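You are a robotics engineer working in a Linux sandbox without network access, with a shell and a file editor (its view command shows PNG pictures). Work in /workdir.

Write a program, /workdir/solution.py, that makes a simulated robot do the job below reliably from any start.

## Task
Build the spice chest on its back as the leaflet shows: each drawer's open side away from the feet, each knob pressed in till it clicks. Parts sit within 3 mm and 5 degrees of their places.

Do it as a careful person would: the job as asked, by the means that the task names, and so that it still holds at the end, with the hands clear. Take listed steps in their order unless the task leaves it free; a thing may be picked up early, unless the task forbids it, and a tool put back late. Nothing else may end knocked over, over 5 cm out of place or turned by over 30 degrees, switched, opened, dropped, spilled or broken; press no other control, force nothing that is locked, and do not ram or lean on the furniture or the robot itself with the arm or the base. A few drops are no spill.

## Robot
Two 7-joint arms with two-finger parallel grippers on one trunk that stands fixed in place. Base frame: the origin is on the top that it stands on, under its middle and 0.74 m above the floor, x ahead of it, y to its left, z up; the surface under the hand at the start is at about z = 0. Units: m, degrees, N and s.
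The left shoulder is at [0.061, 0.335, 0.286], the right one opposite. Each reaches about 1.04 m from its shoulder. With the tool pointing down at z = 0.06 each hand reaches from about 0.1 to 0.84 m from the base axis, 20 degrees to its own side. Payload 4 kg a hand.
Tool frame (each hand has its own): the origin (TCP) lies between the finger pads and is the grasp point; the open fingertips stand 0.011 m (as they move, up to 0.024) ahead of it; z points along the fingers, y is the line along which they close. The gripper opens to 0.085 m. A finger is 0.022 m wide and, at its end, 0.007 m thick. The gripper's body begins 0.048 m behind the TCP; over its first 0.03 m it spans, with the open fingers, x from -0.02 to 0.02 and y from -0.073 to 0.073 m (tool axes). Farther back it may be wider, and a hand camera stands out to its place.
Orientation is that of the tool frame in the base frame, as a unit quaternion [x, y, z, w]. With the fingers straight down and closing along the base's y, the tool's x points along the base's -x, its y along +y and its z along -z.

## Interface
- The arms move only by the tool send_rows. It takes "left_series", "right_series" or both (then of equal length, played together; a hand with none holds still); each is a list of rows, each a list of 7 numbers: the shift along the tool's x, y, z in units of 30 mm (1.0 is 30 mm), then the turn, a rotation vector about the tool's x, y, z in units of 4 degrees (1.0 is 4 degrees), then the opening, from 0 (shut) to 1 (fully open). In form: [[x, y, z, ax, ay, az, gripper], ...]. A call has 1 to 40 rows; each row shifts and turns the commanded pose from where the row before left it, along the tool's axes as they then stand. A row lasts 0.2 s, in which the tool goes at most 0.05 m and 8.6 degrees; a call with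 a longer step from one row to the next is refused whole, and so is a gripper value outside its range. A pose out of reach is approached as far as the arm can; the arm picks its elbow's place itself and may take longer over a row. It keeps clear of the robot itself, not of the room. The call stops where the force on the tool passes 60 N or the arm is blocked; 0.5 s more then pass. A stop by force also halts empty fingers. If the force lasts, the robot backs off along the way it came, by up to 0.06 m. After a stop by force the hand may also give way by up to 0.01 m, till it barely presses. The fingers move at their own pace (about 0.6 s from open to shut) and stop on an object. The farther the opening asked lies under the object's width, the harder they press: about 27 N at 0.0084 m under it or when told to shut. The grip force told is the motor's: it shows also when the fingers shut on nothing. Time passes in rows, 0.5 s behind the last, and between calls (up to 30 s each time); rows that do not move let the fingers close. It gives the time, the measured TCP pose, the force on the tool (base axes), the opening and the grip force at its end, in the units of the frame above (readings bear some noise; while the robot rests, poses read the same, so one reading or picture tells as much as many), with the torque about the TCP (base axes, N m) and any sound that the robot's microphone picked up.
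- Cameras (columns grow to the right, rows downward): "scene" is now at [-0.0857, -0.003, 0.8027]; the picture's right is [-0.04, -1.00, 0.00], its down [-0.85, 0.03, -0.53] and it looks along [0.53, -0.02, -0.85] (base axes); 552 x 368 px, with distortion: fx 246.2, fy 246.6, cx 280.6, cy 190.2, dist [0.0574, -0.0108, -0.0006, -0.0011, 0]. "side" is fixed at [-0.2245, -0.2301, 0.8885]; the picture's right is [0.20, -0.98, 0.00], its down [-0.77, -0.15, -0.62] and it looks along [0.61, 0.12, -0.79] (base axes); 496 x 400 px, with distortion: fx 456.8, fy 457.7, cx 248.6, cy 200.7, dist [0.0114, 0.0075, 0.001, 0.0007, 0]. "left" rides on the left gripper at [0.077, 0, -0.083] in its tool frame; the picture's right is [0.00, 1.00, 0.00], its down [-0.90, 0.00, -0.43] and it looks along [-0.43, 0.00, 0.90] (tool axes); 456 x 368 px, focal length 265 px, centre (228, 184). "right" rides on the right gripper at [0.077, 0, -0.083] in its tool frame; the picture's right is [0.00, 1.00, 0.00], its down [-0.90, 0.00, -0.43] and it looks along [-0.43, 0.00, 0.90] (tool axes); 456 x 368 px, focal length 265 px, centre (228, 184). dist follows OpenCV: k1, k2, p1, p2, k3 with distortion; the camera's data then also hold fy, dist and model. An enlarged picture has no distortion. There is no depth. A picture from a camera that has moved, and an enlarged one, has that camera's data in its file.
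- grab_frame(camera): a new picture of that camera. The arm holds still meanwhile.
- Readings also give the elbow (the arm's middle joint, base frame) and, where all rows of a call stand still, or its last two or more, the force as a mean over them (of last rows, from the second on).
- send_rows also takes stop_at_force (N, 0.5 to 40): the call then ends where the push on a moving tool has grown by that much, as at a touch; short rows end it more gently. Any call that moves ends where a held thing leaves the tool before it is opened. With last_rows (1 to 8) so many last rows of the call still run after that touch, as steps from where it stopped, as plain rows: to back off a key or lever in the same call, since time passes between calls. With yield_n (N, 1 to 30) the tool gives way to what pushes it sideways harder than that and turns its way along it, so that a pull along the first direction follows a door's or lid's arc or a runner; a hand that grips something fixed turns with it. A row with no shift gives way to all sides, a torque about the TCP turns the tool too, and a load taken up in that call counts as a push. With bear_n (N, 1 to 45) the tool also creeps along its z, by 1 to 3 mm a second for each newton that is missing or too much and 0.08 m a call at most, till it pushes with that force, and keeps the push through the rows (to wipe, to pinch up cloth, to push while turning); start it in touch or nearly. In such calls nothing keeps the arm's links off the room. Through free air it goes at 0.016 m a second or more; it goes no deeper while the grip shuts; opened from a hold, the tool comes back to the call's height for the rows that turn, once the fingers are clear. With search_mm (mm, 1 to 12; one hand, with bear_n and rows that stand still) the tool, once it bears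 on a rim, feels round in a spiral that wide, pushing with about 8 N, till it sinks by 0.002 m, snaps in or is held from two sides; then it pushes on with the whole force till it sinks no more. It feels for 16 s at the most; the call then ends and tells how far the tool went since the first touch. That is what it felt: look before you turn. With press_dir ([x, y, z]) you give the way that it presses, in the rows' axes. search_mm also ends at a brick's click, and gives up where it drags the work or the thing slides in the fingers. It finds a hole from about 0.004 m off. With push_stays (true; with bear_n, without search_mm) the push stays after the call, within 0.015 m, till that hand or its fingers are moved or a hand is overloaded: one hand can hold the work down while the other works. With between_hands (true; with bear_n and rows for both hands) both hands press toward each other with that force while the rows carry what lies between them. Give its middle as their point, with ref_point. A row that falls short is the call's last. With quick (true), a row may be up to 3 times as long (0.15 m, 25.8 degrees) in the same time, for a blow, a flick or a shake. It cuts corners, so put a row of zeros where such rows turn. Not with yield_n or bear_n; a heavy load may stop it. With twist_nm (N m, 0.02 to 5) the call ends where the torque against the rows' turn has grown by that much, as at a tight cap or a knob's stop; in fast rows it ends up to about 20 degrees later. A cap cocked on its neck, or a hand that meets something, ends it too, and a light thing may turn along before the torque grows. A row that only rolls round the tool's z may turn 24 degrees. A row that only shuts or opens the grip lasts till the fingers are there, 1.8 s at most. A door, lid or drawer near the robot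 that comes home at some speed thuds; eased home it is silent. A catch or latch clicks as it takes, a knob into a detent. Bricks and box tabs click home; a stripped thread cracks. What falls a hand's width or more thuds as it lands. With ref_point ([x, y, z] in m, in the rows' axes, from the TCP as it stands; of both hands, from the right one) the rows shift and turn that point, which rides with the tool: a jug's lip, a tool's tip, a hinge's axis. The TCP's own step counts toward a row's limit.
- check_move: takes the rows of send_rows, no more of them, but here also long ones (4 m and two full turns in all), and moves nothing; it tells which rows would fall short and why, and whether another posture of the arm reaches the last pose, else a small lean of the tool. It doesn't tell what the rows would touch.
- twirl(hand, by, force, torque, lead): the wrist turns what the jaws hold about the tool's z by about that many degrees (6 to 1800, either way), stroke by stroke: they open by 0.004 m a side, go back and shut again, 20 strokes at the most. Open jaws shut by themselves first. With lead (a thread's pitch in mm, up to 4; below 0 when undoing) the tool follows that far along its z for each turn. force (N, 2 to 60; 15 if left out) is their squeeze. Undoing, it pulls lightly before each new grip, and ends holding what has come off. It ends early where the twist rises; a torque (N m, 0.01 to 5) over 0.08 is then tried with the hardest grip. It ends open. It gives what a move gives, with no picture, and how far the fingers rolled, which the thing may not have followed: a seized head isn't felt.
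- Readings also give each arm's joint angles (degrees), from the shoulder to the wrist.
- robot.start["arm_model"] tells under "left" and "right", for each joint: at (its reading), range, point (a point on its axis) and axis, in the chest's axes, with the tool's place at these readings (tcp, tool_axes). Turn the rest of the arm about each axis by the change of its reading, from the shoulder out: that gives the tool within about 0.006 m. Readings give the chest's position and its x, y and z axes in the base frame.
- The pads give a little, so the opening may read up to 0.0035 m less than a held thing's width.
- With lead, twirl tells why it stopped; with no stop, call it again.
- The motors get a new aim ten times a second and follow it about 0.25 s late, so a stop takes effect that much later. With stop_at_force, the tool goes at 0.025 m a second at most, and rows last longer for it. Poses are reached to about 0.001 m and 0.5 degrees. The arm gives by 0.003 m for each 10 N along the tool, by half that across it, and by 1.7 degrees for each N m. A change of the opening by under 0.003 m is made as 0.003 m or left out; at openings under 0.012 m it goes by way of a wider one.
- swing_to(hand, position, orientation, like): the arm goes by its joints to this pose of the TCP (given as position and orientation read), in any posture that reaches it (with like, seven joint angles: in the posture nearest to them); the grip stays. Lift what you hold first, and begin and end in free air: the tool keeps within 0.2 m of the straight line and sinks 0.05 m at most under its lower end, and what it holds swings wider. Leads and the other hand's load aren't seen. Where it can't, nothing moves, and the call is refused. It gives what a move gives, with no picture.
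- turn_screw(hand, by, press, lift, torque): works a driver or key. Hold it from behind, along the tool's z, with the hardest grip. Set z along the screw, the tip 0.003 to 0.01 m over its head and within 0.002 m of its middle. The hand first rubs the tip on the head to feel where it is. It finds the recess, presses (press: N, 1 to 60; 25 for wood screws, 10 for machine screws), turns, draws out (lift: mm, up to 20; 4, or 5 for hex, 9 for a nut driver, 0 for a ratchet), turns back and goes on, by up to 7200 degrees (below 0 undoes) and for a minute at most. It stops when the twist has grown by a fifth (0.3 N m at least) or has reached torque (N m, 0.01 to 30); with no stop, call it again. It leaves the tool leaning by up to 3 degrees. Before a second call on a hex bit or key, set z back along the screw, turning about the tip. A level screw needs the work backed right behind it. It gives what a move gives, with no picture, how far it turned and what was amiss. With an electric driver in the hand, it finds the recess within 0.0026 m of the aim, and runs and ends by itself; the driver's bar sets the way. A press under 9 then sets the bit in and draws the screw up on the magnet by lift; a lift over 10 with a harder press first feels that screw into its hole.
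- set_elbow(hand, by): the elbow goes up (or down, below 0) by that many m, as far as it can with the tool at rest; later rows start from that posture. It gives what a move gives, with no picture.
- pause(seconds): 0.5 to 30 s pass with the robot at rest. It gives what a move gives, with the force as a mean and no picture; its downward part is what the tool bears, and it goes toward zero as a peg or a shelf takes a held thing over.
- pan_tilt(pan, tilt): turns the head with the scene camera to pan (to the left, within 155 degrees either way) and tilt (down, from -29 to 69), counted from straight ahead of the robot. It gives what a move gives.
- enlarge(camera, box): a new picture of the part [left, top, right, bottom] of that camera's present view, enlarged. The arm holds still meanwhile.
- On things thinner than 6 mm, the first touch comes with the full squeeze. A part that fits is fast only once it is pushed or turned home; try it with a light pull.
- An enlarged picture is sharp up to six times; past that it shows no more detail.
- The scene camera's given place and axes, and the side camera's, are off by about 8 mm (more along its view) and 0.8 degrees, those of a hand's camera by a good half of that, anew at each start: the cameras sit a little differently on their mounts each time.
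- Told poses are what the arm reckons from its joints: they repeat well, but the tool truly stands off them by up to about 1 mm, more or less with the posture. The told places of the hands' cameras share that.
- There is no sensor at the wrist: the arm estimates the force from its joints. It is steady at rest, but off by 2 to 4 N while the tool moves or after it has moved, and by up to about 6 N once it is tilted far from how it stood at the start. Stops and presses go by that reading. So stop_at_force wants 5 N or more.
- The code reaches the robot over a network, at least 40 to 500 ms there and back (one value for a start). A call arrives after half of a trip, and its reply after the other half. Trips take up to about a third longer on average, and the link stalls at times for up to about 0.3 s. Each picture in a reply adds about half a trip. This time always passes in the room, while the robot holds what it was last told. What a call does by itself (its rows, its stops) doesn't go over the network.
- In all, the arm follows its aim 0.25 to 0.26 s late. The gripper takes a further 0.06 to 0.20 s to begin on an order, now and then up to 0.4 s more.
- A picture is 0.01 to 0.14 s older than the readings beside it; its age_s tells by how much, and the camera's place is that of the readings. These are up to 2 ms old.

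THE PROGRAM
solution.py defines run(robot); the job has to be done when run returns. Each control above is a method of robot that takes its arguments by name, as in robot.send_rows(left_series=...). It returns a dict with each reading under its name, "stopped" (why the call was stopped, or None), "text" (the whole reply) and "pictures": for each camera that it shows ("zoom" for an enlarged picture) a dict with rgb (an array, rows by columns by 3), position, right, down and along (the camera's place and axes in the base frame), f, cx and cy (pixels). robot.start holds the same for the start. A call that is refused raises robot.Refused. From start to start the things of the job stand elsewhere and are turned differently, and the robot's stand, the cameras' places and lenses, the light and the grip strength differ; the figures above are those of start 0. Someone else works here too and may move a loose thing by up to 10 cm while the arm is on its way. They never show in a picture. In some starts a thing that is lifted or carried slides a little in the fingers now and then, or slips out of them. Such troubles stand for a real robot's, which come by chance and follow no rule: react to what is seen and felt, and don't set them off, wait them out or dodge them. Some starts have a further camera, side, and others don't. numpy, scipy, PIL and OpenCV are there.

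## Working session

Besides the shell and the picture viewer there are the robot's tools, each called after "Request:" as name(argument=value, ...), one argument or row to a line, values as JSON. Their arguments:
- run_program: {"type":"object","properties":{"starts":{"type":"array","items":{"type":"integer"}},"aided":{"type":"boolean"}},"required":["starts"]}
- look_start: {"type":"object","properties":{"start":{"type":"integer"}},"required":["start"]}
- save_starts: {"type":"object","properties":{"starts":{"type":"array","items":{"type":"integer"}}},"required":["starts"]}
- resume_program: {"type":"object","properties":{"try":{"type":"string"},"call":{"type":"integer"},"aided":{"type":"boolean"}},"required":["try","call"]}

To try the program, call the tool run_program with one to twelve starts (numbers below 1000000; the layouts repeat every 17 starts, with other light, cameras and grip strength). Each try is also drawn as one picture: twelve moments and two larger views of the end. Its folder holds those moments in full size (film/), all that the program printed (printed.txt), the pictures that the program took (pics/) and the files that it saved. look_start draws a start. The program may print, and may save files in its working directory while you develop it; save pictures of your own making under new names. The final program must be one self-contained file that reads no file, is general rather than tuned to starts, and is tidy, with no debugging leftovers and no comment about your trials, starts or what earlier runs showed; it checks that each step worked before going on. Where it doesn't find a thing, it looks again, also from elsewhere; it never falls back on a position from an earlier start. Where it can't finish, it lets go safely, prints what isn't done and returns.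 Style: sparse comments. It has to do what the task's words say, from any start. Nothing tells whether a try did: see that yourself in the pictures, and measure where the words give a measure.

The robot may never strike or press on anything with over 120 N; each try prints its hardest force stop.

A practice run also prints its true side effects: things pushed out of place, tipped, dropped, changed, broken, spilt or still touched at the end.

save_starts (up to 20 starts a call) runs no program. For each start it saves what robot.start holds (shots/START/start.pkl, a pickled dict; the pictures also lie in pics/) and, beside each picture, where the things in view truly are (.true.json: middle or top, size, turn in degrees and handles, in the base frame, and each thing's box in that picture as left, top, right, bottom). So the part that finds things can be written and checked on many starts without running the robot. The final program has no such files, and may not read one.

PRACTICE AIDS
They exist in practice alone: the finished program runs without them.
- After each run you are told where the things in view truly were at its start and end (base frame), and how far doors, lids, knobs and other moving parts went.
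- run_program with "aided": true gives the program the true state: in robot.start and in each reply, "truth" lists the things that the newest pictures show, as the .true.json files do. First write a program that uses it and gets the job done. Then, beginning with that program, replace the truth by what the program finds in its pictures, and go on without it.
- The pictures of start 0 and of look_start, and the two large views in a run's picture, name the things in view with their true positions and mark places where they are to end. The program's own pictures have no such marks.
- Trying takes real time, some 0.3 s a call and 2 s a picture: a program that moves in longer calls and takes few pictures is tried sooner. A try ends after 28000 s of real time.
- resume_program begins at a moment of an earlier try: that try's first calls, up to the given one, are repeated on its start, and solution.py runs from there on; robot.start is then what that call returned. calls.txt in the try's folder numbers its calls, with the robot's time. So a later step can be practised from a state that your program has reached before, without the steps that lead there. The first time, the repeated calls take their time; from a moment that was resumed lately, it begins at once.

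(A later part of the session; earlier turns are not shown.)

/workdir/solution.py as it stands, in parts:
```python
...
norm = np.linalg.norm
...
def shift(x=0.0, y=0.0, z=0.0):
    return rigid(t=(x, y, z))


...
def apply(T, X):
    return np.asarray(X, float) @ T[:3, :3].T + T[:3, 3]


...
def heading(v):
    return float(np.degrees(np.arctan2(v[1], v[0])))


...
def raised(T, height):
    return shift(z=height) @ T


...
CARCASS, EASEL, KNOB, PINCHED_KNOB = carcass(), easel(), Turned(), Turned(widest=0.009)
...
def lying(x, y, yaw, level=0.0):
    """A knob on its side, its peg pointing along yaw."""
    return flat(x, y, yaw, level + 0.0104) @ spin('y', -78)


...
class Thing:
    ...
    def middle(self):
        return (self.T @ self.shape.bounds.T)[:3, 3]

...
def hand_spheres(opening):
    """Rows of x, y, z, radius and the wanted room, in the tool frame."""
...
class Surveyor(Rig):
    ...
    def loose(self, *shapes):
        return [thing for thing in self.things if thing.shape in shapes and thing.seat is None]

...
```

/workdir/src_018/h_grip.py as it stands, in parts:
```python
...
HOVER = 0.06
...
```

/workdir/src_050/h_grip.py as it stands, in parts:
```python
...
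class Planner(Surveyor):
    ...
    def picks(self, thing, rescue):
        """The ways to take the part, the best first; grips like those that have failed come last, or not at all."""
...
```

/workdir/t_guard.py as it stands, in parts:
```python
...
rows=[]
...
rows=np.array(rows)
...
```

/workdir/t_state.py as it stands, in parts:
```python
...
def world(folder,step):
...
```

View /workdir/runs/050_start500027/film.png

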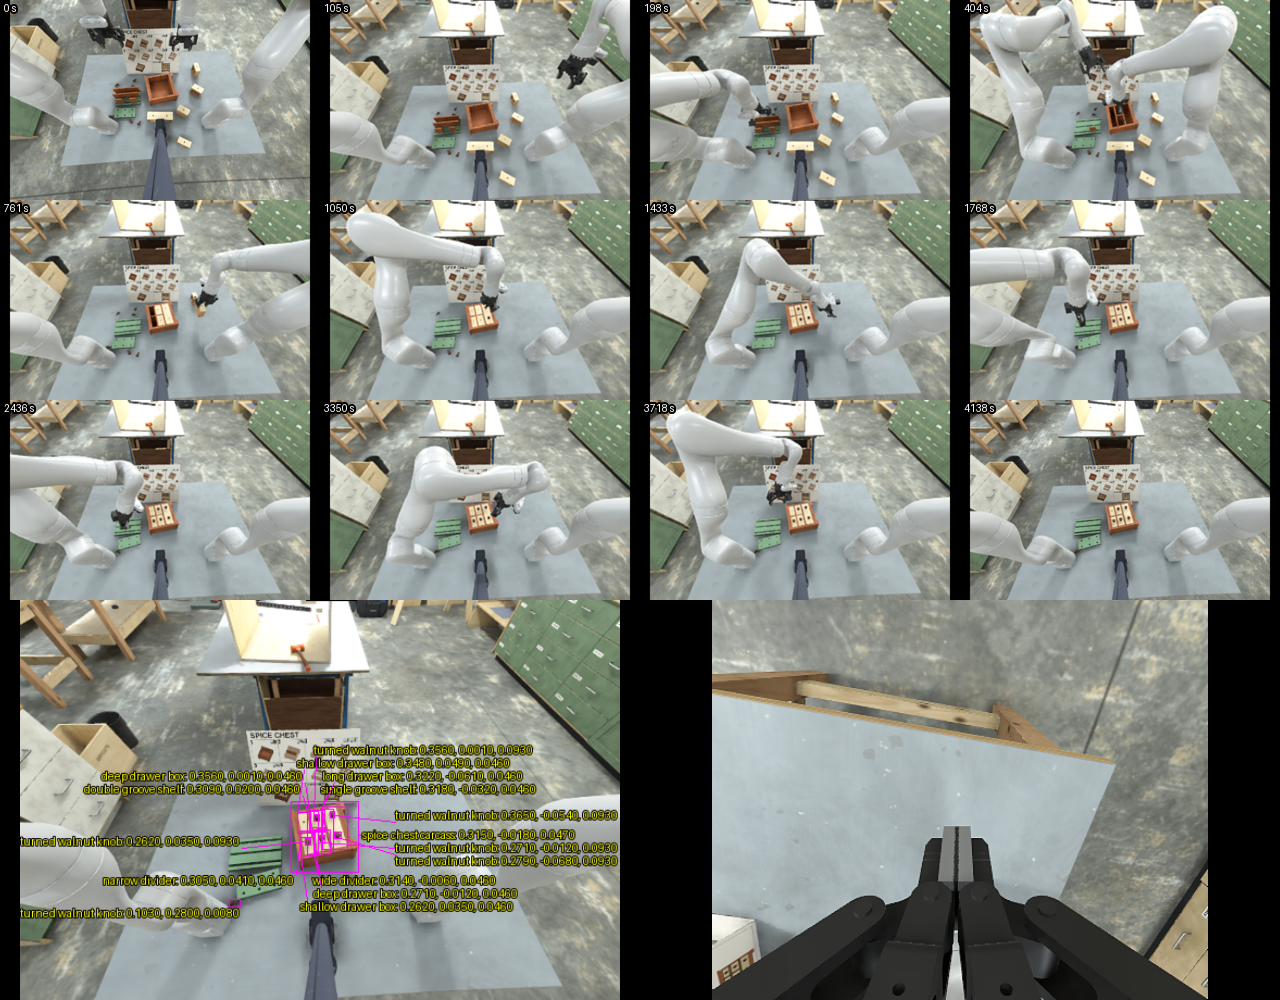

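```bash
cd /workdir; cat t_guard.py; cat t_col.py; sed -n 96,306p src/h_grip.py
```

```text
import pickle, re, glob
from dev import *
st = pickle.load(open(sorted(glob.glob('shots/*/start.pkl'))[0],'rb'))
arm = Arm('left', st)
out = pickle.load(open('runs/046_start500004/guard.pkl','rb'))
rows=[]
for opening, poses, nv, t, Q in out:
    m = re.search(r"\(row (\d+): the arm would meet the robot's body; short by ([\d.]+)", t)
    h = hand_spheres(opening)
    if not m: T = poses[-1]
    else:
        k = int(m[1]) - 1 - nv
        T = poses[k]; way = unit(poses[0][:3,3]-poses[1][:3,3]); T = shift(*way*float(m[2])) @ T
    X = apply(T, h[:, :3]); d = norm((X - arm.base)[:, :2], axis=1) - h[:, 3]
    i = d.argmin()
    rows.append((opening, i if i >= 26 else i % 13, d[i], X[i, 2], heading(X[i]-arm.base), bool(m)))
rows=np.array(rows)
for lo in np.arange(-0.02, 0.1, 0.006):
    r = rows[(rows[:,3]>=lo)&(rows[:,3]<lo+0.006)]
    if len(r): print(round(lo*1000), sorted((r[:,2]*1000).round().astype(int).tolist()))
from t_feas3 import *
rng=np.random.default_rng(int(sys.argv[1]))
for folder in sys.argv[2:]:
    m,s=world(folder,9); ks=s.loose(KNOB)
    for k in ks: s.things.remove(k)
    n=0
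    while n<4:
        a=s.arms[rng.integers(2)]; d=rng.uniform(0.057,0.11); ang=rng.uniform(-130,40)*a.side
        p=(a.base+apply(spin('z',ang),(d,0,0)))[:2]; up=rng.random()<0.2
        th=Thing(KNOB,flat(*p,40,0.007)@spin('y',-179.5) if up else lying(*p,rng.uniform(0,360)))
        X=apply(th.T,KNOB.skin(.005)); ds=[(min(b.distance(X).min() for b in t.boxes()),t.shape.name) for t in s.things]+[(norm((X-a.base)[:,:2],axis=1).min()-.044,'col') for a in s.arms]
        ds.sort()
        if ds[0][0]<0: continue
        n+=1; s.things.append(th); t0=time.time(); r=solve(s)
        print(folder[4:],a.name,round(d*1000),round(ang),'up'*up,*[x[:32] for x in r],[(round(float(d)*1000),nm[:5]) for d,nm in ds[:2]],round(time.time()-t0),flush=True)
        if th in s.things: s.things.remove(th)


def lift_of(thing):
    return 0.045 if thing.shape is KNOB else max(0.12 - lowest(thing.shape, thing.T), 0.05)


def alike(shape, T):
    """The poses in which the part looks the same."""
    turns = range(0, 360, 15) if shape is KNOB else (0, 180) if shape in BOARDS[1:] else (0,)
    return [T @ spin('z', turn) for turn in turns]


def hands_apart(one, other):
    """The room between two hands, each given by its pose and opening."""
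    a, b = hand_spheres(one[1]), hand_spheres(other[1])
    return (norm(apply(one[0], a[:, :3])[:, None] - apply(other[0], b[:, :3]), axis=2) - a[:, 3:4] - b[:, 3] - b[:, 4]).min()


class Planner(Surveyor):
    def reachable(self, arm, thing, pairs, left_out=()):
        """For each pair of a pose of the part and a grip, the posture from which to take it, or None."""
        found, lift = [None] * len(pairs), lift_of(thing) * (self.other(arm).held is not thing)
        for opening in {grip.opening for _, grip in pairs}:
            chosen = [i for i, (_, grip) in enumerate(pairs) if grip.opening == opening]
            tools = [pairs[i][0] @ pairs[i][1].T for i in chosen]
            paths = [[T @ shift(z=-HOVER), T @ shift(z=-HOVER / 2), T, raised(T, lift / 2), raised(T, lift)] for T in tools]
            for i, Q in zip(chosen, self.postures(arm, paths, opening, left_out)):
                found[i] = None if Q is None else Q[0]
        return found

    def roomy(self, tools, opening, left_out=()):
        """For each of some poses that lie near each other, whether a hand by itself has room there."""
        hand = hand_spheres(opening)
        X = apply_each(tools, hand[:, :3])
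        rooms = [X[..., 2] + 0.001] + [norm((X - arm.base)[..., :2], axis=2) - 0.05 for arm in self.arms]
        rooms += [box.distance(X) for box in self.boxes(*left_out) if (box.distance(tools[:1, :3, 3]) < 0.45).any()]
        return (np.min(rooms, axis=0) - hand[:, 3] - hand[:, 4] * self.busy.caution).min(1) > 0

    def open_grips(self, thing):
        """The rescue grips for which the hand has room: the best ones, and unlike each other."""
        grips = grips_of(thing.shape, True)
        tools, free = thing.T @ np.array([grip.T for grip in grips]), []
        for width, opening in {(grip.width, grip.opening) for grip in grips}:
            chosen = np.flatnonzero((tools[:, 2, 2] < -0.35) & [grip.width == width for grip in grips])
            tips = [(x, y * (width / 2 + 0.004), fingertip(width)) for x in (-0.011, 0.011) for y in (-1, 1)]
            chosen = chosen[apply_each(tools[chosen], np.array(tips))[..., 2].min(1) > 0.0012]
            free += list(chosen[self.roomy(tools[chosen], opening)])
        kept = []
        for i in sorted(free, key=lambda i: grips[i].cost + 4 * tools[i, 2, 2]):
            if len(kept) < 100 and (norm((tools[kept] - tools[i])[:, :3] * (1, 1, 1, 20), axis=(1, 2)) > 0.4).all():
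                kept.append(i)
        return [grips[i]._replace(cost=grips[i].cost + 4 + 4 * tools[i, 2, 2]) for i in kept]

    def hidden(self, thing, tool):
        """Whether other things hide the top of the part from the camera of a hand at this pose."""
        X, eye = apply(thing.T, thing.shape.skin()), apply(tool, CAMERA[:3, 3])
        X = X[X[:, 2] > X[:, 2].max() - 0.02]
        return np.any([box.hides(eye, X) for box in self.boxes(thing)], axis=0).mean() > 0.25

    def picks(self, thing, rescue):
        """The ways to take the part, the best first; grips like those that have failed come last, or not at all."""
        T, grips, picks = thing.T, grips_of(thing.shape), []
        if rescue:
            grips = list(knob_rescue_grips(T)) if thing.shape is KNOB else self.open_grips(thing)
        elif thing.shape is KNOB:
            T = lying(*T[:2, 3], heading(-T[:3, 2]))
        if thing.shape is KNOB:
            grips = [grip._replace(opening=grip.opening - 0.006 * (1 - self.busy.caution)) for grip in grips]
        for arm in [arm for arm in self.arms if not arm.held]:
            for grip, q in zip(grips, self.reachable(arm, thing, [(T, grip) for grip in grips])):
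                if q is not None and thing.failed(grip.T) < 3:
                    cost = grip.cost + strain(q) + self.crossing(arm, q) + 0.5 * (arm is not self.busy)
                    picks.append((cost + 2 * thing.failed(grip.T), Way(arm, grip, q)))
        return sorted(picks, key=lambda pick: pick[0])

    def shortfall(self, thing, tool, width, most):
        """How far above its place the hand has to let go of the part for want of room, or None if too far."""
        hand, rises = hand_spheres(width + RELEASE), np.arange(0, most, 0.002)
        X = apply(tool, hand[:, :3]) + rises[:, None, None] * (0, 0, 1)
        boxes = [box for box in self.boxes(thing) if box.distance(tool[:3, 3]) < 0.4]
        room = np.min([X[..., 2]] + [box.distance(X) for box in boxes], axis=0) - hand[:, 3] - hand[:, 4]
        return next((rise for rise, least in zip(rises, room.min(1)) if least > 0), None)

    def landings(self, arm, thing, hold, width, goals):
        """The goals to which the part so held can be brought: cost, goal, and the posture above it."""
        options = []
        for goal in goals:
            T, level = goal @ inv(hold), lowest(thing.shape, goal)
            rise = self.shortfall(thing, T, width, 0.034 if thing.shape is not KNOB and level > FLOOR / 2 else 0.005)
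            if rise is not None:
                above = (0.165 if thing.shape is KNOB else 0.13) - level
                path = [raised(T, above), raised(T, (above + rise) / 2), raised(T, rise)]
                options.append((rise, goal, path + [path[-1] @ shift(z=-0.04)]))
        paths = self.postures(arm, [path for _, _, path in options], width + RELEASE, (thing,)) if options else []
        return sorted(((rise / 0.01 + strain(Q[0]) + 0.1 * abs(Q[0, 6]) + 0.3 * abs(Q[0, 4]), goal, Q[0])
                       for (rise, goal, _), Q in zip(options, paths) if Q is not None), key=lambda each: each[0])

    def direct(self, thing, picks, goals):
        """The best pick that can also be landed at one of the goals: its cost, the way and the goal."""
        best, landings = (np.inf, None, None), {}
        for cost, way in picks:
            if cost < best[0]:
                key = way.arm, way.grip.hold.tobytes()
                if key not in landings:
                    landings[key] = self.landings(way.arm, thing, way.grip.hold, way.grip.width, goals)
                for extra, goal, _ in landings[key][:1]:
                    best = min(best, (cost + extra, way, goal), key=lambda each: each[0])
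        return best

    def free_places(self, thing, tilt=0):
        """The roomiest poses in which the part stands, or lies on its side, within the ground that the kit covers."""
        T = lying(0, 0, 0) if thing.shape is KNOB else about_middle(spin('x', tilt))
        T = raised(T, -lowest(thing.shape, T) * bool(tilt))
        spots = [(x, y) for x in np.arange(0.15, 0.7, 0.025) for y in np.arange(-0.45, 0.6, 0.025)
                 if cv2.pointPolygonTest(self.ground, (x, y), True) > 0.01]
        places = np.array([(x, y, yaw) for x, y in spots for yaw in range(0, 360, 30)])
        poses = rigids(Rotation.from_euler('z', places[:, 2:], degrees=True), places * (1, 1, 0)) @ T
        X = apply_each(poses, thing.shape.skin(0.05))
        room = np.min([box.distance(X) for box in self.boxes(thing)]
                      + [norm((X - arm.base)[..., :2], axis=2) - 0.12 for arm in self.arms], axis=(0, 2))
        kept = []
        for i in np.argsort(0.1 * norm(poses[:, :3, 3] - self.chest.middle, axis=1) - np.minimum(room, 0.07)):
            if room[i] > 0.02 and len(kept) < 64 and (norm((places[kept] - places[i]) / (0.08, 0.08, 45), axis=1) > 1).all():
                kept.append(i)
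        return list(poses[kept])

    def stopovers(self, thing, goals):
        """Poses on the top from which the part can be brought to a goal with a good grip."""
        poses = self.free_places(thing)
        usable = np.zeros(len(poses), bool)
        for arm, grip in itertools.product(self.arms, grips_of(thing.shape)[:3]):
            if poses and self.landings(arm, thing, grip.hold, grip.width, goals):
                postures = self.reachable(arm, thing, [(T, grip) for T in poses], (thing,))
                usable |= [q is not None and strain(q) < 0.3 for q in postures]
        return [T for T, good in zip(poses, usable) if good] or poses

    def meeting(self, thing, giver, grip):
        """The posture in which a hand with this grip best offers the part to the other hand, with its cost."""
        taker, best, first = self.other(giver), (np.inf, None), inv(grip.hold)
        seconds = [second for second in grips_of(thing.shape)
                   if all(hands_apart((first, grip.width + RELEASE), (second.T @ shift(z=-back), second.opening)) > 0.008
                          for back in (0, 0.03))]
        poses = rigids(Rotation.random(6000, CHANCE), CHANCE.uniform((0.3, -0.15, 0.2), (0.65, 0.2, 0.4), (6000, 3)))
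        for second in seconds[:3]:
            tools = poses @ first, poses @ second.T
            ease = np.min([T[:, :3, 2] @ (0.3, -0.6 * arm.side, -0.75) for arm, T in zip((giver, taker), tools)], axis=0)
            paths = [[[T @ shift(z=-HOVER), T] for T in each[np.argsort(-ease)[:80]]] for each in tools]
            offers = self.postures(giver, paths[0], grip.width + RELEASE, (thing,), apply(grip.hold, thing.shape.skin()))
            for P, Q in zip(offers, self.postures(taker, paths[1], second.opening, (thing,))):
                if P is not None and Q is not None and second.cost / 3 + strain(P[1]) + strain(Q[1]) < best[0]:
                    if taker.room(Q, second.opening, [], giver.spheres(P[1], False)).min() > 0.03:
                        best = (second.cost / 3 + strain(P[1]) + strain(Q[1]), P[1])
        return best

    def shoves(self, knob):
        """Straight pushes that give the knob more room, each as its cost, the tool's pose behind the knob, and the step."""
        X = np.vstack([apply(knob.T @ spin('z', turn), KNOB.PROFILE @ [(0, 0, 1), (1, 0, 0)]) for turn in range(0, 360, 45)])
        lengths, inside = np.arange(0, 0.13, 0.005), lambda spot: cv2.pointPolygonTest(self.ground, spot[:2].tolist(), True)
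        poses, costs = stances()
        for yaw in range(0, 360, 15):
            frame = flat(*knob.middle[:2], yaw)
            steps, tools = np.outer(lengths, frame[:3, 0]), frame @ shift(apply(inv(frame), X)[:, 0].min()) @ poses
            room = np.min([box.distance(X + steps[:, None]) for box in self.boxes(knob)]
                          + [norm((X + steps[:, None] - arm.base)[..., :2], axis=2) - 0.1 for arm in self.arms], axis=(0, 2))
            free = np.minimum.accumulate(room) > min(room[0], 0.003) - 0.003
            free &= [inside(knob.middle + step) > min(inside(knob.middle), 0) - 0.015 for step in steps]
            gains = np.where(free, np.minimum(room, room[0] + 0.03) - room[0] - 0.12 * lengths, -1)
            for n in [n for n in (gains.argmax(), gains.argmax() // 2) if gains[n] > 0.001]:
                for i in np.flatnonzero(self.roomy(tools, 0, (knob,)) & self.roomy(shift(*steps[n]) @ tools, 0, (knob,))):
                    yield costs[i] - gains[n] / 0.005, tools[i], steps[n]

    def plan_shove(self, knob):
        """The best of the shoves: the arm, its posture above the start, the tool's pose there, and the step."""
        stages = [(0, HOVER), (0, HOVER / 2), (0, 0), (0.25, 0), (0.5, 0), (0.75, 0), (1, 0), (1, HOVER)]
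        for caution in (1.0, 0.4):
            for arm in self.arms:
                arm.caution = caution
            shoves = [(cost + 2 * knob.failed(inv(knob.T) @ T), T, step) for cost, T, step in self.shoves(knob)]
            shoves.sort(key=lambda shove: shove[0])
            for batch in [shoves[n:n + 200] for n in range(0, len(shoves), 200)]:
                paths = [[shift(*step * share) @ T @ shift(z=-back) for share, back in stages] for _, T, step in batch]
                ways = [(cost + strain(Q[0]) + self.crossing(arm, Q[0]), arm, Q[0], T, step) for arm in self.arms
                        for (cost, T, step), Q in zip(batch, self.postures(arm, paths, 0.0, (knob,))) if Q is not None]
                if ways:
                    return min(ways, key=lambda way: way[0])[1:]
        return None, None, None, None

    def plan(self, thing, goals):
        """How to take the part, and a stopover on the top or a change of hands if that is wanted for a better grip."""
        stopovers, held = None, any(arm.held is thing for arm in self.arms)
        for caution, rescue in itertools.product((1.0, 0.5, 0.15), (False,) if held else (False, True)[int(thing.fallen):]):
            for arm in self.arms:
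                arm.caution = caution
            picks = self.picks(thing, rescue)
            cost, way, _ = self.direct(thing, [pick for pick in picks if thing.known and not pick[1].grip.rough], goals)
            if way and cost < min(picks[0][0] + 6, 9):
                return way
            stopovers = stopovers or self.stopovers(thing, goals)
            shortlist = picks[:40] if rescue and thing.shape is not KNOB else picks
            other_cost, other, stopover = self.direct(thing, shortlist, stopovers)
            if other and (not way or other_cost < cost - 2 and not thing.relaid):
                return other._replace(stopover=stopover)
            if way:
                return way
            best = (np.inf, None)
            for cost, way in picks[:30 * (rescue and thing.shape is not KNOB)]:
                if cost < best[0] - 2:
                    extra, q = self.meeting(thing, way.arm, way.grip)
                    best = min(best, (cost + extra, way._replace(meeting=q)), key=lambda each: each[0])
            if best[0] < np.inf:
                return best[1]
```

```bash
cd /workdir; sed -n 38,205p src/e_rig.py; cat t_state.py | head -40
```

```text
    def call(self, control, **arguments):
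        try:
            reply = getattr(self.robot, control)(**arguments)
        except self.robot.Refused as refusal:
            raise NoWay(f'the robot refused: {refusal}') from None
        self.heard += str(reply.get('heard', ''))
        for arm in self.arms:
            arm.read(reply)
        for arm in self.arms:
            if arm.held:
                arm.held.T = arm.T @ arm.hold
                told = arm.name + '_series' in arguments and 'left the tool' in (reply['stopped'] or '')
                if told or arm.opening < 0.004:
                    thing, arm.held, arm.aim = arm.held, None, arm.T
                    self.forget(thing)
                    raise Trouble(f'a {thing.shape.name} slipped out of the {arm.name} hand')
        return reply

    def forget(self, thing):
        self.things.remove(thing)
        self.lost.append(thing)

    def other(self, arm):
        return self.arms[arm is self.arms[0]]

    def boxes(self, *left_out):
        left_out += tuple(arm.held for arm in self.arms)
        return [box for thing in self.things if thing not in left_out for box in thing.boxes()]

    def follow(self, arm, poses, rest=0, **options):
        """Sends the tool through the poses, and returns the reply."""
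        poses = list(poses)
        poses += (poses[-1:] or [arm.aim]) * rest
        while poses:
            rows, poses = [], line(arm.aim, poses[0], 0.045, 8.3) + poses[1:]
            for T in poses[:40]:
                step = untwist(inv(arm.aim) @ T)
                rows.append(np.r_[step[:3] / 0.03, np.degrees(step[3:]) / 4, arm.grip / FULL_OPENING].tolist())
                arm.aim = T
            reply = self.call('send_rows', **{arm.name + '_series': rows}, **options)
            distance, angle = gap(arm.aim, arm.T)
            astray = reply['stopped'] or distance > 0.0015 or angle > 0.8
            arm.aim = arm.T if astray else blend(arm.aim, arm.T, 0.35)
            poses = [] if reply['stopped'] else poses[40:]
        return reply

    def glide(self, arm, poses):
        """A move through free air; once an arm has met something, a slow one that ends at a touch."""
        reply = self.follow(arm, poses, rest=1, **({'stop_at_force': 20} if self.knocks else {}))
        if reply['stopped'] and 'near the robot' not in reply['stopped']:
            self.knocks += 1
            raise Knock(f'the {arm.name} arm was stopped: {reply["stopped"]}')
        return reply

    def move(self, arm, T):
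        """A straight move through free air."""
        for _ in range(3):
            self.glide(arm, line(arm.aim, T, 0.02))
            distance, angle = gap(arm.T, T)
            if distance < 0.002 and angle < 1:
                return
        if distance > 0.003 or angle > 1.5:
            raise NoWay(f'the {arm.name} arm fell short')

    def lift(self, arm, by):
        """Takes the hand straight up or, where the arm cannot do that, back along its fingers."""
        try:
            self.move(arm, raised(arm.aim, by))
        except NoWay:
            self.move(arm, arm.T @ shift(z=-HOVER))

    def centre(self, arm, T, point):
        """Moves to T, and on by the arm's least steps till this point of the tool is as near its place as can be."""
        self.move(arm, T)
        for _ in range(5):
            turn = np.degrees(Rotation.from_matrix(T[:3, :3] @ arm.T[:3, :3].T).as_rotvec())
            miss = (apply(T, point) - apply(arm.T, point)) * (1, 1, 0)
            turn, miss = np.sign(turn) * (abs(turn) > 0.38) * 0.5, np.sign(miss) * (abs(miss) > 0.00062) * 0.001
            if not turn.any() and not miss.any():
                break
            turned = twist(np.r_[0, 0, 0, np.radians(turn)])[:3, :3] @ arm.aim[:3, :3]
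            self.follow(arm, [rigid(turned, arm.aim[:3, 3] + miss * (not turn.any()))], rest=1)
        self.log('near', _, (apply(T, point) - apply(arm.T, point)) * 1000, untwist(inv(T) @ arm.T)[3:] * 57)

    def sink(self, arm, z, force, step=0.004):
        """Lowers the tool to the height z, or till it touches."""
        self.feel(arm, raised(arm.aim, z - arm.aim[2, 3]), force, step)

    def feel(self, arm, T, force=8.0, step=0.004):
        """A slow straight move that ends at a touch."""
        self.follow(arm, line(arm.aim, T, step), stop_at_force=force)

    def open(self, arm, opening):
        arm.grip = float(np.clip(opening, 0, FULL_OPENING))
        self.follow(arm, [], rest=2)

    def room(self, arm, Q, opening, left_out=(), load=None, parked=True, margin=0.0):
        """The other arm counts as parked, if so asked, unless it holds something."""
        other = self.other(arm)
        boxes = self.boxes(*left_out) + self.unknown + (other.held.boxes() if other.held else [])
        boxes += [EASEL_BERTH.moved(thing.T) for thing in self.things if thing.shape is EASEL]
        spheres = np.vstack([other.guard, other.spheres(other.parking if parked and not other.held else other.q)])
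        batches = np.array_split(Q, len(Q) // 1000 + 1)
        return np.concatenate([arm.room(batch, opening, boxes, spheres, load, margin) for batch in batches])

    def postures(self, arm, options, opening, left_out=(), load=None):
        """For each option, a list of poses: joint angles that pass through them with room, or None."""
        options = np.array(options)
        found = [None] * len(options)
        for swivel in SWIVELS:
            wanted = np.array([i for i, Q in enumerate(found) if Q is None])
            if len(wanted):
                Q, usable = arm.solve(options[wanted].reshape(-1, 4, 4), swivel)
                Q = Q.reshape(len(wanted), -1, 7)
                usable = usable.reshape(len(wanted), -1).all(1) & (abs(np.diff(Q, axis=1)) < 0.9).all((1, 2))
                if usable.any():
                    room = self.room(arm, Q[usable].reshape(-1, 7), opening, left_out, load)
                    usable[usable] = room.reshape(usable.sum(), -1).min(1) > 0
                for i, path in zip(wanted[usable], Q[usable]):
                    found[i] = path
        return found

    def exits(self, arm, q, room):
        """Straight, free ways up from the posture q, each as its postures and their heights; the plumb one first."""
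        T = arm.forward(q[None])[0][0]
        least, exits = min(room(q[None])[0], 0) - 0.001, []
        for way in [(0, 0, 1), -T[:3, 2]] + [apply(spin('z', yaw), (0.4, 0, 1)) for yaw in range(0, 360, 60)]:
            shifts = np.arange(0, 0.5, 0.0125)[:, None] * unit(np.array(way, float))
            Q, free = arm.solve([shift(*each) @ T for each in shifts], seed=q)
            count = max(np.argmin(np.r_[free & arm.allows(Q, q) & (room(Q) > least), False]), 1)
            exits.append((Q[:count], T[2, 3] + shifts[:count, 2]))
            if exits[-1][1][-1] > 0.45:
                break
        return exits

    def route(self, arm, q, opening):
        """The lowest way to the posture q: up, across by the joints, and down; as postures."""
        room = lambda Q, margin=0.0: self.room(arm, Q, opening, load=arm.load(), parked=False, margin=margin)
        ends = [self.exits(arm, each, room) for each in (arm.q, q)]
        least = min(room(np.array([arm.q, q])).min(), 0) - 0.001
        lower, upper = sorted(exits[0][1][0] for exits in ends)
        heights = np.r_[lower, np.arange(lower + 0.03, upper, 0.04), np.arange(upper, max(upper, 0.45) + 0.06, 0.025)]
        tries = list(itertools.product((0.025, 0.008), np.outer((0, 0.25, 0.5), (0, -1, 0, 0.3, 0, 0.7, 0)), heights))
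        bows = np.random.default_rng(0).normal(size=(60, 7)) * (0.6, 0.3, 0, 0.4, 0.2, 0.3, 0.4)
        for margin, bow, height in tries + list(itertools.product([0.015], bows, (0.2, 0.3, 0.42))):
            best = [max(exits, key=lambda each: min(each[1][-1], height)) for exits in ends]
            up, down = (Q[:np.searchsorted(levels, height - 1e-6) + 1] for Q, levels in best)
            share = np.linspace(0, 1, int((abs(down[-1] - up[-1]) + 2 * abs(bow)).max() / 0.03) + 2)[:, None]
            across = up[-1] * (1 - share) + down[-1] * share + np.sin(np.pi * share) * bow
            if arm.allows(across, arm.q).all() and arm.lowest(across) > TALLEST + 0.012:
                if room(across, margin).min() > least:
                    return np.vstack([up[1:], across]), down[::-1]
        return None, None

    def sweep(self, arm, Q):
        """Takes the tool along these postures, a stretch at a time; whether it kept to them."""
        poses = list(arm.forward(Q)[0])
        rows, last = [], arm.aim
        for T, following in zip(poses, poses[1:] + [None]):
            if following is None or max(np.divide(gap(last, following), (0.03, 7))) > 1:
                rows += line(last, T, 0.04, 8)
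                last = T
        for stretch in np.array_split(np.array(rows), len(rows) // 16 + 1):
            reply = self.glide(arm, stretch)
            self.log('swept', arm, gap(arm.T, stretch[-1]), Q[-1], reply['text'], reply['stopped'])
            if reply['stopped'] or gap(arm.T, stretch[-1])[0] > 0.008:
                return False
        return True
from vv import *
from mock import Mock
np.set_printoptions(suppress=True,precision=2,linewidth=200)
def world(folder,step):
    start=int(folder.split('start')[1]); m=Mock(start%17); s=Builder(m)
    st=pickle.loads(pickle.load(open(f'runs/{folder}/states.pkl','rb'))[step])
    for nm,dd in st['things']:
        t=Thing(SH[nm],dd['T']); t.__dict__.update(dd); s.things.append(t)
    s.easel,s.chest=s.things[:2]; s.ground=st['ground']; s.log=lambda *a:None
    for arm in s.arms:
        a=m.arms[arm.name]; a.q=arm.parking.copy(); a.T=a.forward(a.q[None])[0][0]
    s.call('pause'); s.unknown=[]
    for arm in s.arms: arm.aim=arm.T
    return m,s
SEATS=STEPS
if __name__=='__main__':
    m,s=world(sys.argv[1],int(sys.argv[2])); shape,seat=SEATS[int(sys.argv[2])]
    print([(t.shape.name[:6],t.middle*1000) for t in s.things if t.seat is None])
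    th=min(s.loose(shape),key=lambda t:norm(t.middle-s.chest.middle)); goals=alike(shape,s.chest.T@seat)
    s.busy=s.arms[0]
    way=s.plan(th,goals); arm,g,q=way[:3]; print(arm.name,g.cost,np.degrees(q),th.middle)
    s.travel(arm,q,g.opening); T=th.T@g.T; s.move(arm,T); s.open(arm,g.width); arm.held,arm.hold=th,g.hold; s.move(arm,raised(T,lift_of(th)))
    print(np.degrees(arm.q),arm.T[:3,3],arm.T[:3,2])
    room=lambda Q,margin=0.0: s.room(arm,Q,arm.opening,load=arm.load(),parked=False,margin=margin)
    print([(len(Q),h[-1].round(2)) for Q,h in s.exits(arm,arm.q,room)], room(arm.q[None]))
    L=s.landings(arm,th,g.hold,g.width,goals); print([(round(c,2),np.degrees(q).round()) for c,_,q in L[:4]])
    for c,_,q in L[:4]:
        t0=time.time(); print(s.route(arm,q,arm.opening)[0] is not None,time.time()-t0)
```

```bash
cd /workdir; export OPENBLAS_NUM_THREADS=1; cp core.py /tmp/core_bak.py; cat dev.py | head; python3 t_guard.py; for d in runs/*; do s=${d##*start}; if [ $((s % 17)) -eq $((500027 % 17)) ] && [ -f $d/log.txt ]; then echo $d $(ls $d | tr '\n' ' '); grep -E "plan knob|TROUBLE|shove|route" $d/log.txt | cut -c1-120; fi; done | tail -70; cat t_feas3.py
```

```text
"""Builds the spice chest: shelves, dividers, drawers and knobs, in the leaflet's order."""
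import collections
import contextlib
import functools
import itertools

import cv2
import numpy as np
from scipy.spatial.transform import Rotation

-2 [49]
4 [43, 45, 49]
10 [41, 41, 41, 42, 42, 43, 43, 45, 48, 48, 50, 50, 51, 52, 58, 59]
16 [44, 44, 45, 45, 45, 47, 47, 48, 50, 51, 52, 53, 55, 56]
22 [48, 49, 50, 51, 52, 53, 53, 54, 54, 55, 55, 56, 57]
28 [52, 56, 56, 57, 57, 57, 57, 57, 57, 58, 58, 58, 58, 58, 59, 59, 59, 60, 60, 61, 61]
34 [57, 58, 58, 58, 58, 59, 59, 59, 59, 60, 60, 60, 60, 60, 60, 60, 61, 65]
40 [56, 56, 57, 58, 58, 58, 58, 58, 59, 59, 59, 59, 59, 60, 60, 60, 60, 60, 60, 60, 60, 60, 61, 61, 62, 62]
46 [57, 58, 59, 59, 59, 59, 59, 60, 60, 60, 60, 60, 60, 60, 61, 61, 61, 61, 61, 61, 61]
52 [57, 59, 59, 59, 59, 59, 59, 59, 59, 60, 60, 60, 60, 60, 60, 60, 60, 61, 61, 61, 62, 62, 63, 64]
58 [57, 58, 58, 58, 59, 60, 60, 60, 61, 61, 61, 61, 61, 62, 65]
64 [57, 58, 58, 58, 58, 59, 60, 61, 61, 61]
70 [54, 57, 60, 60, 61]
76 [59, 59, 60, 61]
82 [59, 61, 62]
88 [53, 57]
94 [59, 59, 60]
runs/018_start6 calls.txt film film.png log.txt pics printed.txt solution.py states.pkl views.pkl
runs/020_start6 calls.txt film film.png log.txt pics printed.txt solution.py states.pkl views.pkl
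runs/029_start40 calls.txt film film.png log.txt pics printed.txt solution.py states.pkl views.pkl
[287 573s] route left NONE [ 42.  27.  -9.  99.   5.  55. -62.] [132.  35.   0.  94.  32.  63.  58.] [ 0.36 -0.    0.17]
[288 578s] route left NONE [ 41.  23. -10.  93.   4.  65. -61.] [132.  35.   0.  94.  32.  63.  58.] [ 0.36 -0.    0.23]
[289 584s] route left NONE [  70.   53.    2.   42.   -1.   86. -120.] [132.  35.   0.  94.  32.  63.  58.] [ 0.28 -0.28
[290 588s] route left NONE [  70.   53.    1.   42.   -1.   86. -120.] [ 142.   44.    0.   91.   40.   70. -136.] [ 0.2
[291 591s] route left NONE [  70.   53.    1.   42.   -1.   86. -120.] [ 142.   44.    0.   91.   40.   70. -136.] [ 0.2
[292 594s] route left NONE [  70.   53.    1.   42.   -1.   86. -120.] [ 142.   44.    0.   91.   40.   70. -136.] [ 0.2
[293 598s] route left NONE [  70.   52.    2.   42.   -1.   85. -120.] [133.  29.   0. 105.  38.  52.  65.] [ 0.28 -0.28
[294 602s] route left NONE [  70.   53.    2.   42.   -1.   86. -120.] [133.  29.   0. 105.  38.  52.  65.] [ 0.28 -0.28
[295 607s] route left NONE [  70.   53.    1.   42.   -1.   86. -120.] [133.  29.   0. 105.  38.  52.  65.] [ 0.29 -0.28
[361 746s] plan knob left 0.0 1.0  
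[396 813s] plan knob right 0.4 1.0  
[431 888s] plan knob left 0.35 1.0  
[450 941s] route left NONE [131.  60. -39. 142.  60.  73. 145.] [60. 37.  0. 79.  2. 88.  5.] [0.06 0.15 0.07] [-0.01]
[471 984s] plan knob left 0.4 1.0  
[501 1041s] plan knob left 6.184 1.0 stopover 
[501 1041s] route left NONE [43. 27. -7. 98.  4. 55.  9.] [157.  46.  35. 131.  -2.  48.  36.] [0.36 0.   0.17] [0.04]
[502 1048s] route left NONE [42. 23. -7. 93.  3. 65. 10.] [157.  46.  35. 131.  -2.  48.  36.] [0.36 0.   0.23] [0.1]
[503 1053s] route left NONE [ 48.  57.  -3.  51.   2. 111.   1.] [157.  46.  35. 131.  -2.  48.  36.] [ 0.37 -0.01  0.18
[506 1059s] TROUBLE the left arm fell short
[507 1060s] plan knob left 6.8126 1.0 stopover 
[524 1099s] plan knob right 0.0 1.0  
[537 1138s] plan knob right 2.1333 1.0  
[568 1191s] plan knob left 7.2856 0.5 stopover 
[583 1227s] TROUBLE the left arm fell short
[589 1232s] TROUBLE no hand can take a knob to its place
[595 1240s] TROUBLE no hand can take a knob to its place
[601 1248s] TROUBLE no hand can take a knob to its place
[607 1256s] TROUBLE no hand can take a knob to its place
[613 1265s] TROUBLE no hand can take a knob to its place
[619 1273s] TROUBLE no hand can take a knob to its place
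[625 1281s] TROUBLE no hand can take a knob to its place
[631 1290s] TROUBLE no hand can take a knob to its place
[637 1298s] TROUBLE no hand can take a knob to its place
runs/032_start40 calls.txt film film.png log.txt pics printed.txt solution.py states.pkl views.pkl
[568 1191s] plan knob left 7.2856 0.5 stopover 
[595 1259s] plan knob left 0.0 1.0  
[600 1269s] plan knob left 0.0 1.0  
runs/039_start57 calls.txt film film.png log.txt pics printed.txt solution.py states.pkl views.pkl
[121 285s] TROUBLE a double groove shelf slipped out of the right hand
[348 778s] route left NONE [ 47.  26.  -1.  99.   0.  54. -56.] [132.  35.   0.  94.  32.  63.  58.] [0.36 0.   0.17] [0
[349 782s] route left NONE [ 47.  22.  -1.  94.   0.  64. -56.] [132.  35.   0.  94.  32.  63.  58.] [0.36 0.   0.23] [0
[350 788s] route left NONE [  72.   52.    8.   42.   -6.   86. -118.] [132.  35.   0.  94.  32.  63.  58.] [ 0.28 -0.28
[351 791s] route left NONE [  72.   52.    8.   42.   -6.   86. -118.] [ 142.   44.    0.   91.   40.   71. -136.] [ 0.2
[352 794s] route left NONE [  72.   52.    8.   43.   -6.   85. -118.] [ 142.   44.    0.   91.   40.   71. -136.] [ 0.2
[353 796s] route left NONE [  72.   52.    8.   43.   -6.   85. -118.] [ 142.   44.    0.   91.   40.   71. -136.] [ 0.2
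[354 799s] route left NONE [  72.   52.    8.   43.   -6.   85. -118.] [133.  29.   0. 105.  38.  52.  64.] [ 0.28 -0.28
[355 802s] route left NONE [  72.   52.    8.   42.   -6.   86. -118.] [133.  29.   0. 105.  38.  52.  64.] [ 0.28 -0.28
[356 806s] route left NONE [  72.   52.    8.   42.   -6.   86. -118.] [133.  29.   0. 105.  38.  52.  64.] [ 0.28 -0.28
[424 953s] plan knob left 0.0 1.0  
[458 1022s] plan knob right 0.4 1.0  
[491 1099s] plan knob left 0.35 1.0  
[514 1158s] route left NONE [130.  61. -41. 142.  60.  75. 143.] [56. 36.  0. 79. -2. 87. -5.] [0.06 0.15 0.07] [-0.01]
[538 1208s] plan knob left 0.0 1.0  
[569 1267s] plan knob left 6.184 1.0 stopover 
[569 1267s] route left NONE [ 38.  27. -15.  99.   8.  55. -26.] [158.  46.  35. 131.  -2.  48.  35.] [0.35 0.   0.17] [
[570 1274s] route left NONE [ 37.  23. -15.  93.   7.  65. -24.] [158.  46.  35. 131.  -2.  48.  35.] [0.36 0.   0.23] [
[571 1280s] route left NONE [ 42.  52. -17.  60.  11. 101.  -6.] [158.  46.  35. 131.  -2.  48.  35.] [ 0.37 -0.01  0.17
[572 1284s] TROUBLE the left arm finds no way
[573 1285s] plan knob left 6.8126 1.0 stopover 
[591 1328s] plan knob right 0.0 1.0  
[604 1369s] plan knob right 0.0 1.0  
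[633 1417s] plan knob left 7.2856 0.5 stopover 
[660 1494s] plan knob left 0.0 1.0  
[665 1504s] plan knob left 0.0 1.0  
from t_state import *
import os
def solve(s):
    out=[]; n=0
    while s.loose(KNOB):
        ks=sorted(s.loose(KNOB),key=lambda k:norm(k.middle-s.chest.middle)); way=None
        for k in ks:
            way=s.plan(k,alike(KNOB,s.chest.T@SEATS[11][1]))
            if way: break
        if not way:
            for k in ks:
                arm,q,T,step=s.plan_shove(k)
                if arm: break
            n+=1
            if not arm or n>4: out.append(f'FAIL{(k.middle[:2]*1000).round()}'); break
            out.append(f'SHOVE{(k.middle[:2]*1000).round()}{(step[:2]*1000).round()}c{arm.caution}z{T[:3,2]}'); k.T=shift(*step)@k.T; continue
        out.append(f"{way.grip.cost:.1f}/{way.arm.caution}"+'S'*(way.stopover is not None)); s.things.remove(k)
    return out
if __name__=='__main__':
  for folder in sys.argv[1:]:
    try: m,s=world(folder,9)
    except Exception as e: print(folder,'skip',e); continue
    t0=time.time(); print(folder,*solve(s),round(time.time()-t0),flush=True)
```

```bash
cd /workdir; export OPENBLAS_NUM_THREADS=1; ./build.sh tail_dev.py; cp final_050.py solution.py; cat > t_l6.py <<'P'
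from t_feas3 import *
m,s=world('039_start57',9)
k=min(s.loose(KNOB),key=lambda k:norm(k.middle[:2]-(0.135,0.339)))
for o in s.loose(KNOB):
    if o is not k: s.things.remove(o)
print(k.middle, heading(-k.T[:3,2]), [(t.shape.name,(t.middle*1000).round()) for t in s.things if t.seat is None])
arm=s.arms[0]; G=arm.guard.copy()
for r in (0.0625,0.060,0.058,0.056,0.051):
    for a in s.arms: a.guard[:,3]=r
    for c in (1,0.5,0.15):
        for a in s.arms: a.caution=c
        for rescue in (False,True):
            P=s.picks(k,rescue); out=[]
            for cost,w in P[:4]:
                T=(k.T if rescue else lying(*k.T[:2,3],heading(-k.T[:3,2])))@w.grip.T; h=hand_spheres(w.grip.opening); best=(9,)
                for TT in (T@shift(z=-HOVER),T@shift(z=-HOVER/2),T,raised(T,0.0225),raised(T,0.045)):
                    X=apply(TT,h[:,:3]); d=norm(X-np.c_[np.tile(arm.base[:2],(len(X),1)),np.maximum(X[:,2],0.046)],axis=1)-h[:,3]; i=d.argmin()
                    best=min(best,(round(d[i]*1000,1),int(i),round(X[i,2]*1000)))
                out.append((w.arm.name[0],round(w.grip.cost,2),best))
            print(r,c,rescue,len(P),out,flush=True)
P
python3 t_l6.py 2>&1 | sed 's/np.float64//g' | cut -c1-200; sed -n 1,45p src/h_grip.py
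```

```text
[0.13 0.34 0.01] -92.58810075502132 [('leaflet', array([564.,  35., 131.])), ('carcass', array([315., -18.,  47.])), ('rack', array([271., 228.,  10.])), ('knob', array([133., 340.,   8.])), ('knob bl
0.0625 1 False 0 []
0.0625 1 True 0 []
0.0625 0.5 False 0 []
0.0625 0.5 True 0 []
0.0625 0.15 False 0 []
0.0625 0.15 True 0 []
0.06 1 False 0 []
0.06 1 True 0 []
0.06 0.5 False 0 []
0.06 0.5 True 0 []
0.06 0.15 False 0 []
0.06 0.15 True 0 []
0.058 1 False 0 []
0.058 1 True 0 []
0.058 0.5 False 0 []
0.058 0.5 True 0 []
0.058 0.15 False 0 []
0.058 0.15 True 0 []
0.056 1 False 0 []
0.056 1 True 0 []
0.056 0.5 False 0 []
0.056 0.5 True 0 []
0.056 0.15 False 0 []
0.056 0.15 True 0 []
0.051 1 False 0 []
0.051 1 True 0 []
0.051 0.5 False 1 [('l', (7.93), (9,))]
0.051 0.5 True 1 [('l', (13.93), (9,))]
0.051 0.15 False 1 [('l', (7.93), (9,))]
0.051 0.15 True 1 [('l', (13.93), (9,))]


# ---------------------------------------------------------------- choosing how to take a part

Grip = collections.namedtuple('Grip', 'cost T hold width opening rough', defaults=(False,))
Way = collections.namedtuple('Way', 'arm grip q stopover meeting', defaults=(None, None))
RELEASE = 0.007


def upright_grips(shape):
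    """Grips on the top of a standing part; each with the tool's pose in the part's frame. Rolled ones only shift it."""
    depth = 0.02 if shape in BOARDS else 0.015
    for yaw, pitch, roll, offset in itertools.product((0, 90, 180, 270), (0, 15, -15, 30, -30, 45, -45), (0, 10, -10),
                                                      (0, 0.03, -0.03, 0.05, -0.05)):
        span, width = shape.half[1::-1] * (1, 2) if yaw % 180 else shape.half[:2] * (1, 2)
        if width < 0.08 and (not offset or span > 0.08) and not (roll and (shape in BOARDS or yaw % 180)):
            sine = np.sin(np.radians(pitch))
            tip = spin('z', yaw) @ shift(0.008 * sine - offset, 0, DEPTH - depth + 0.003 * abs(sine))
            T, settled = (tip @ facing(0, pitch, angle) @ shift(z=-fingertip(width)) for angle in (roll, roll / 2))
            cost = abs(pitch) / 15 + abs(roll) / 2 + abs(offset) / 0.006 + 2 * bool(yaw % 180)
            opening = min(width + (0.03 if roll else 0.02), FULL_OPENING)
            yield Grip(cost, T, inv(settled), width + 0.002 * bool(roll), opening, bool(roll))


def knob_grips():
    """Grips on a lying knob. Those that show its peg to the camera can set it in; the rough ones only shift it."""
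    across = itertools.product((48, 40, 55, 32, 15, 0, -20, -40, -55), (0, 8, -8, 15, -15), [0], [0])
    skewed = itertools.product(range(-60, 61, 15), (0, 14, -14), (20, -20, 40, -40), [0])
    offside = itertools.product((0, 10, -10), [0], (0, 20, -20, 40, -40), (0.006, -0.006))
    for (lean, roll, skew, aside), flip in itertools.product(list(across) + list(skewed) + list(offside), (0, 180)):
        sine, rolled, skewing = abs(np.sin(np.radians((lean, roll, skew))))
        low = aside or 0.005 * np.clip(lean / 25, -1, 1)
        ahead = (0.0084 - (0.011 - low * np.sign(lean)) * sine - 0.02 * rolled) / np.cos(np.radians(lean))
        width = 0.02 + 0.012 * skewing
        if ahead > 0.0025:
            T = spin('y', 78) @ shift(0.009 * skewing ** 2) @ facing(180 + skew, -lean, roll * bool(skew))
            T = T @ shift(low, 0, min(ahead, 0.008) - fingertip(width)) @ spin('z', flip)
            rough = bool(skew or flip or lean < 30)
            cost = abs(roll) / 6 + (4 + abs(lean) / 30 + 3 * skewing + bool(aside) if rough else abs(lean - 48) / 20)
            yield Grip(cost, spin('z', 0 if skew else roll) @ T, inv(T), width, width + 0.014, rough)


def rescue_grips(shape):
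    """Rough grips from all sides on a fallen board or drawer; a board counts as held by its upper half."""
    pad = np.array(list(itertools.product(np.linspace(-0.01, 0.01, 11), [0], np.arange(-0.001, -0.03, -0.002))))
```

```bash
cd /workdir; export OPENBLAS_NUM_THREADS=1; sed -i 's/best=(9,)/best=(999,)/; s/for r in (0.0625,0.060,0.058,0.056,0.051)/for r in (0.051,0.045)/' t_l6.py; cat >> t_l6.py <<'P'
for a in s.arms: a.guard[:,3]=0.051; a.caution=0.5
cost,w=s.picks(k,False)[0]
T=lying(*k.T[:2,3],heading(-k.T[:3,2]))@w.grip.T; h=hand_spheres(w.grip.opening); print(T, w.grip.opening)
for TT in (T@shift(z=-HOVER),T@shift(z=-HOVER/2),T,raised(T,0.0225),raised(T,0.045)):
    X=apply(TT,h[:,:3]); d=norm(X-np.c_[np.tile(arm.base[:2],(len(X),1)),np.maximum(X[:,2],0.046)],axis=1)-h[:,3]
    print([(int(i),round(d[i]*1000),round(X[i,2]*1000)) for i in d.argsort()[:4]])
print([(t.shape.name,(t.middle*1000).round(),round(heading(t.T[:3,0]))) for t in s.things if t.seat is None][2:])
P
python3 t_l6.py 2>&1 | sed 's/np.float64//g' | cut -c1-250; cat >> t_guard.py <<'P'
print()
for i in sorted(set(rows[:,1])):
    r=rows[(rows[:,1]==i)&(rows[:,5]>0)&(rows[:,3]>0.04)]
    if len(r): print(int(i), sorted((r[:,2]*1000).round().astype(int).tolist()))
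P
python3 t_guard.py | tail -14; grep -n "" runs/039_start57/log.txt | grep -E "^[0-9]+:\[(63[3-9]|64[0-9]) " | cut -c1-150
```

```text
[0.13 0.34 0.01] -92.58810075502132 [('leaflet', array([564.,  35., 131.])), ('carcass', array([315., -18.,  47.])), ('rack', array([271., 228.,  10.])), ('knob', array([133., 340.,   8.])), ('knob block', array([154., 243.,   9.]))]
0.051 1 False 0 []
0.051 1 True 0 []
0.051 0.5 False 1 [('l', (7.93), ((52.4), 3, 66))]
0.051 0.5 True 1 [('l', (13.93), ((52.4), 3, 66))]
0.051 0.15 False 1 [('l', (7.93), ((52.6), 3, 65))]
0.051 0.15 True 1 [('l', (13.93), ((52.6), 3, 65))]
0.045 1 False 0 []
0.045 1 True 0 []
0.045 0.5 False 1 [('l', (7.93), ((52.4), 3, 66))]
0.045 0.5 True 1 [('l', (13.93), ((52.4), 3, 66))]
0.045 0.15 False 1 [('l', (7.93), ((52.6), 3, 65))]
0.045 0.15 True 1 [('l', (13.93), ((52.6), 3, 65))]
[[-0.34 -0.74 -0.59  0.14]
 [-0.37  0.68 -0.64  0.35]
 [ 0.87  0.   -0.5   0.02]
 [ 0.    0.    0.    1.  ]] 0.03871345131623847
[(3, 102, 51), (6, 106, 44), (0, 111, 37), (4, 111, 56)]
[(3, 78, 36), (6, 83, 29), (4, 86, 41), (7, 87, 34)]
[(3, 58, 21), (4, 64, 26), (6, 64, 14), (7, 66, 19)]
[(3, 52, 43), (6, 57, 36), (4, 61, 48), (7, 61, 42)]
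[(3, 52, 66), (6, 56, 59), (0, 60, 52), (4, 61, 71)]
[('rack', array([271., 228.,  10.]), 93), ('knob', array([133., 340.,   8.]), -96), ('knob block', array([154., 243.,   9.]), 90)]
64 [57, 58, 58, 58, 58, 59, 60, 61, 61, 61]
70 [54, 57, 60, 60, 61]
76 [59, 59, 60, 61]
82 [59, 61, 62]
88 [53, 57]
94 [59, 59, 60]

0 [54, 56, 58, 58, 58, 58, 59, 59, 59, 59, 59, 59, 59, 59, 59, 60, 60, 60, 60, 60, 60, 60, 60, 60, 60, 60, 60, 61, 61, 61, 61, 61, 61, 62, 62]
3 [56, 57, 57, 57, 57, 57, 58, 58, 58, 58, 58, 58, 58, 59, 59, 59, 59, 59, 59, 59, 59, 60, 60, 60, 60, 60, 60, 60, 60, 60, 60, 60, 60, 60, 60, 60, 60, 60, 61, 61, 61, 61, 62]
7 [58, 59, 60, 61, 61, 61, 61, 61, 61, 61, 61, 62]
10 [57, 58, 59, 59, 59, 59, 60, 60, 61, 61, 61, 61, 62, 63, 64, 65]
11 [61, 62]
12 [53, 57, 59, 59, 59, 60, 62, 62]
34 [47, 51, 53, 54, 55, 59, 60, 61]
289:[633 1417s] step 14
290:[633 1417s] plan knob left 7.2856 0.5 stopover 
291:[642 1452s] sight 0.961 0.0 [ 0.29  0.77 -1.55  1.92 -3.28  1.44]
292:[643 1454s] near 0 [ 0.23 -0.14 -0.4 ] [0.08 0.1  0.02]
293:[645 1458s] grip 0.0205 0.0277 [-0.13  0.01  0.01  0.08  0.1   0.02]
```

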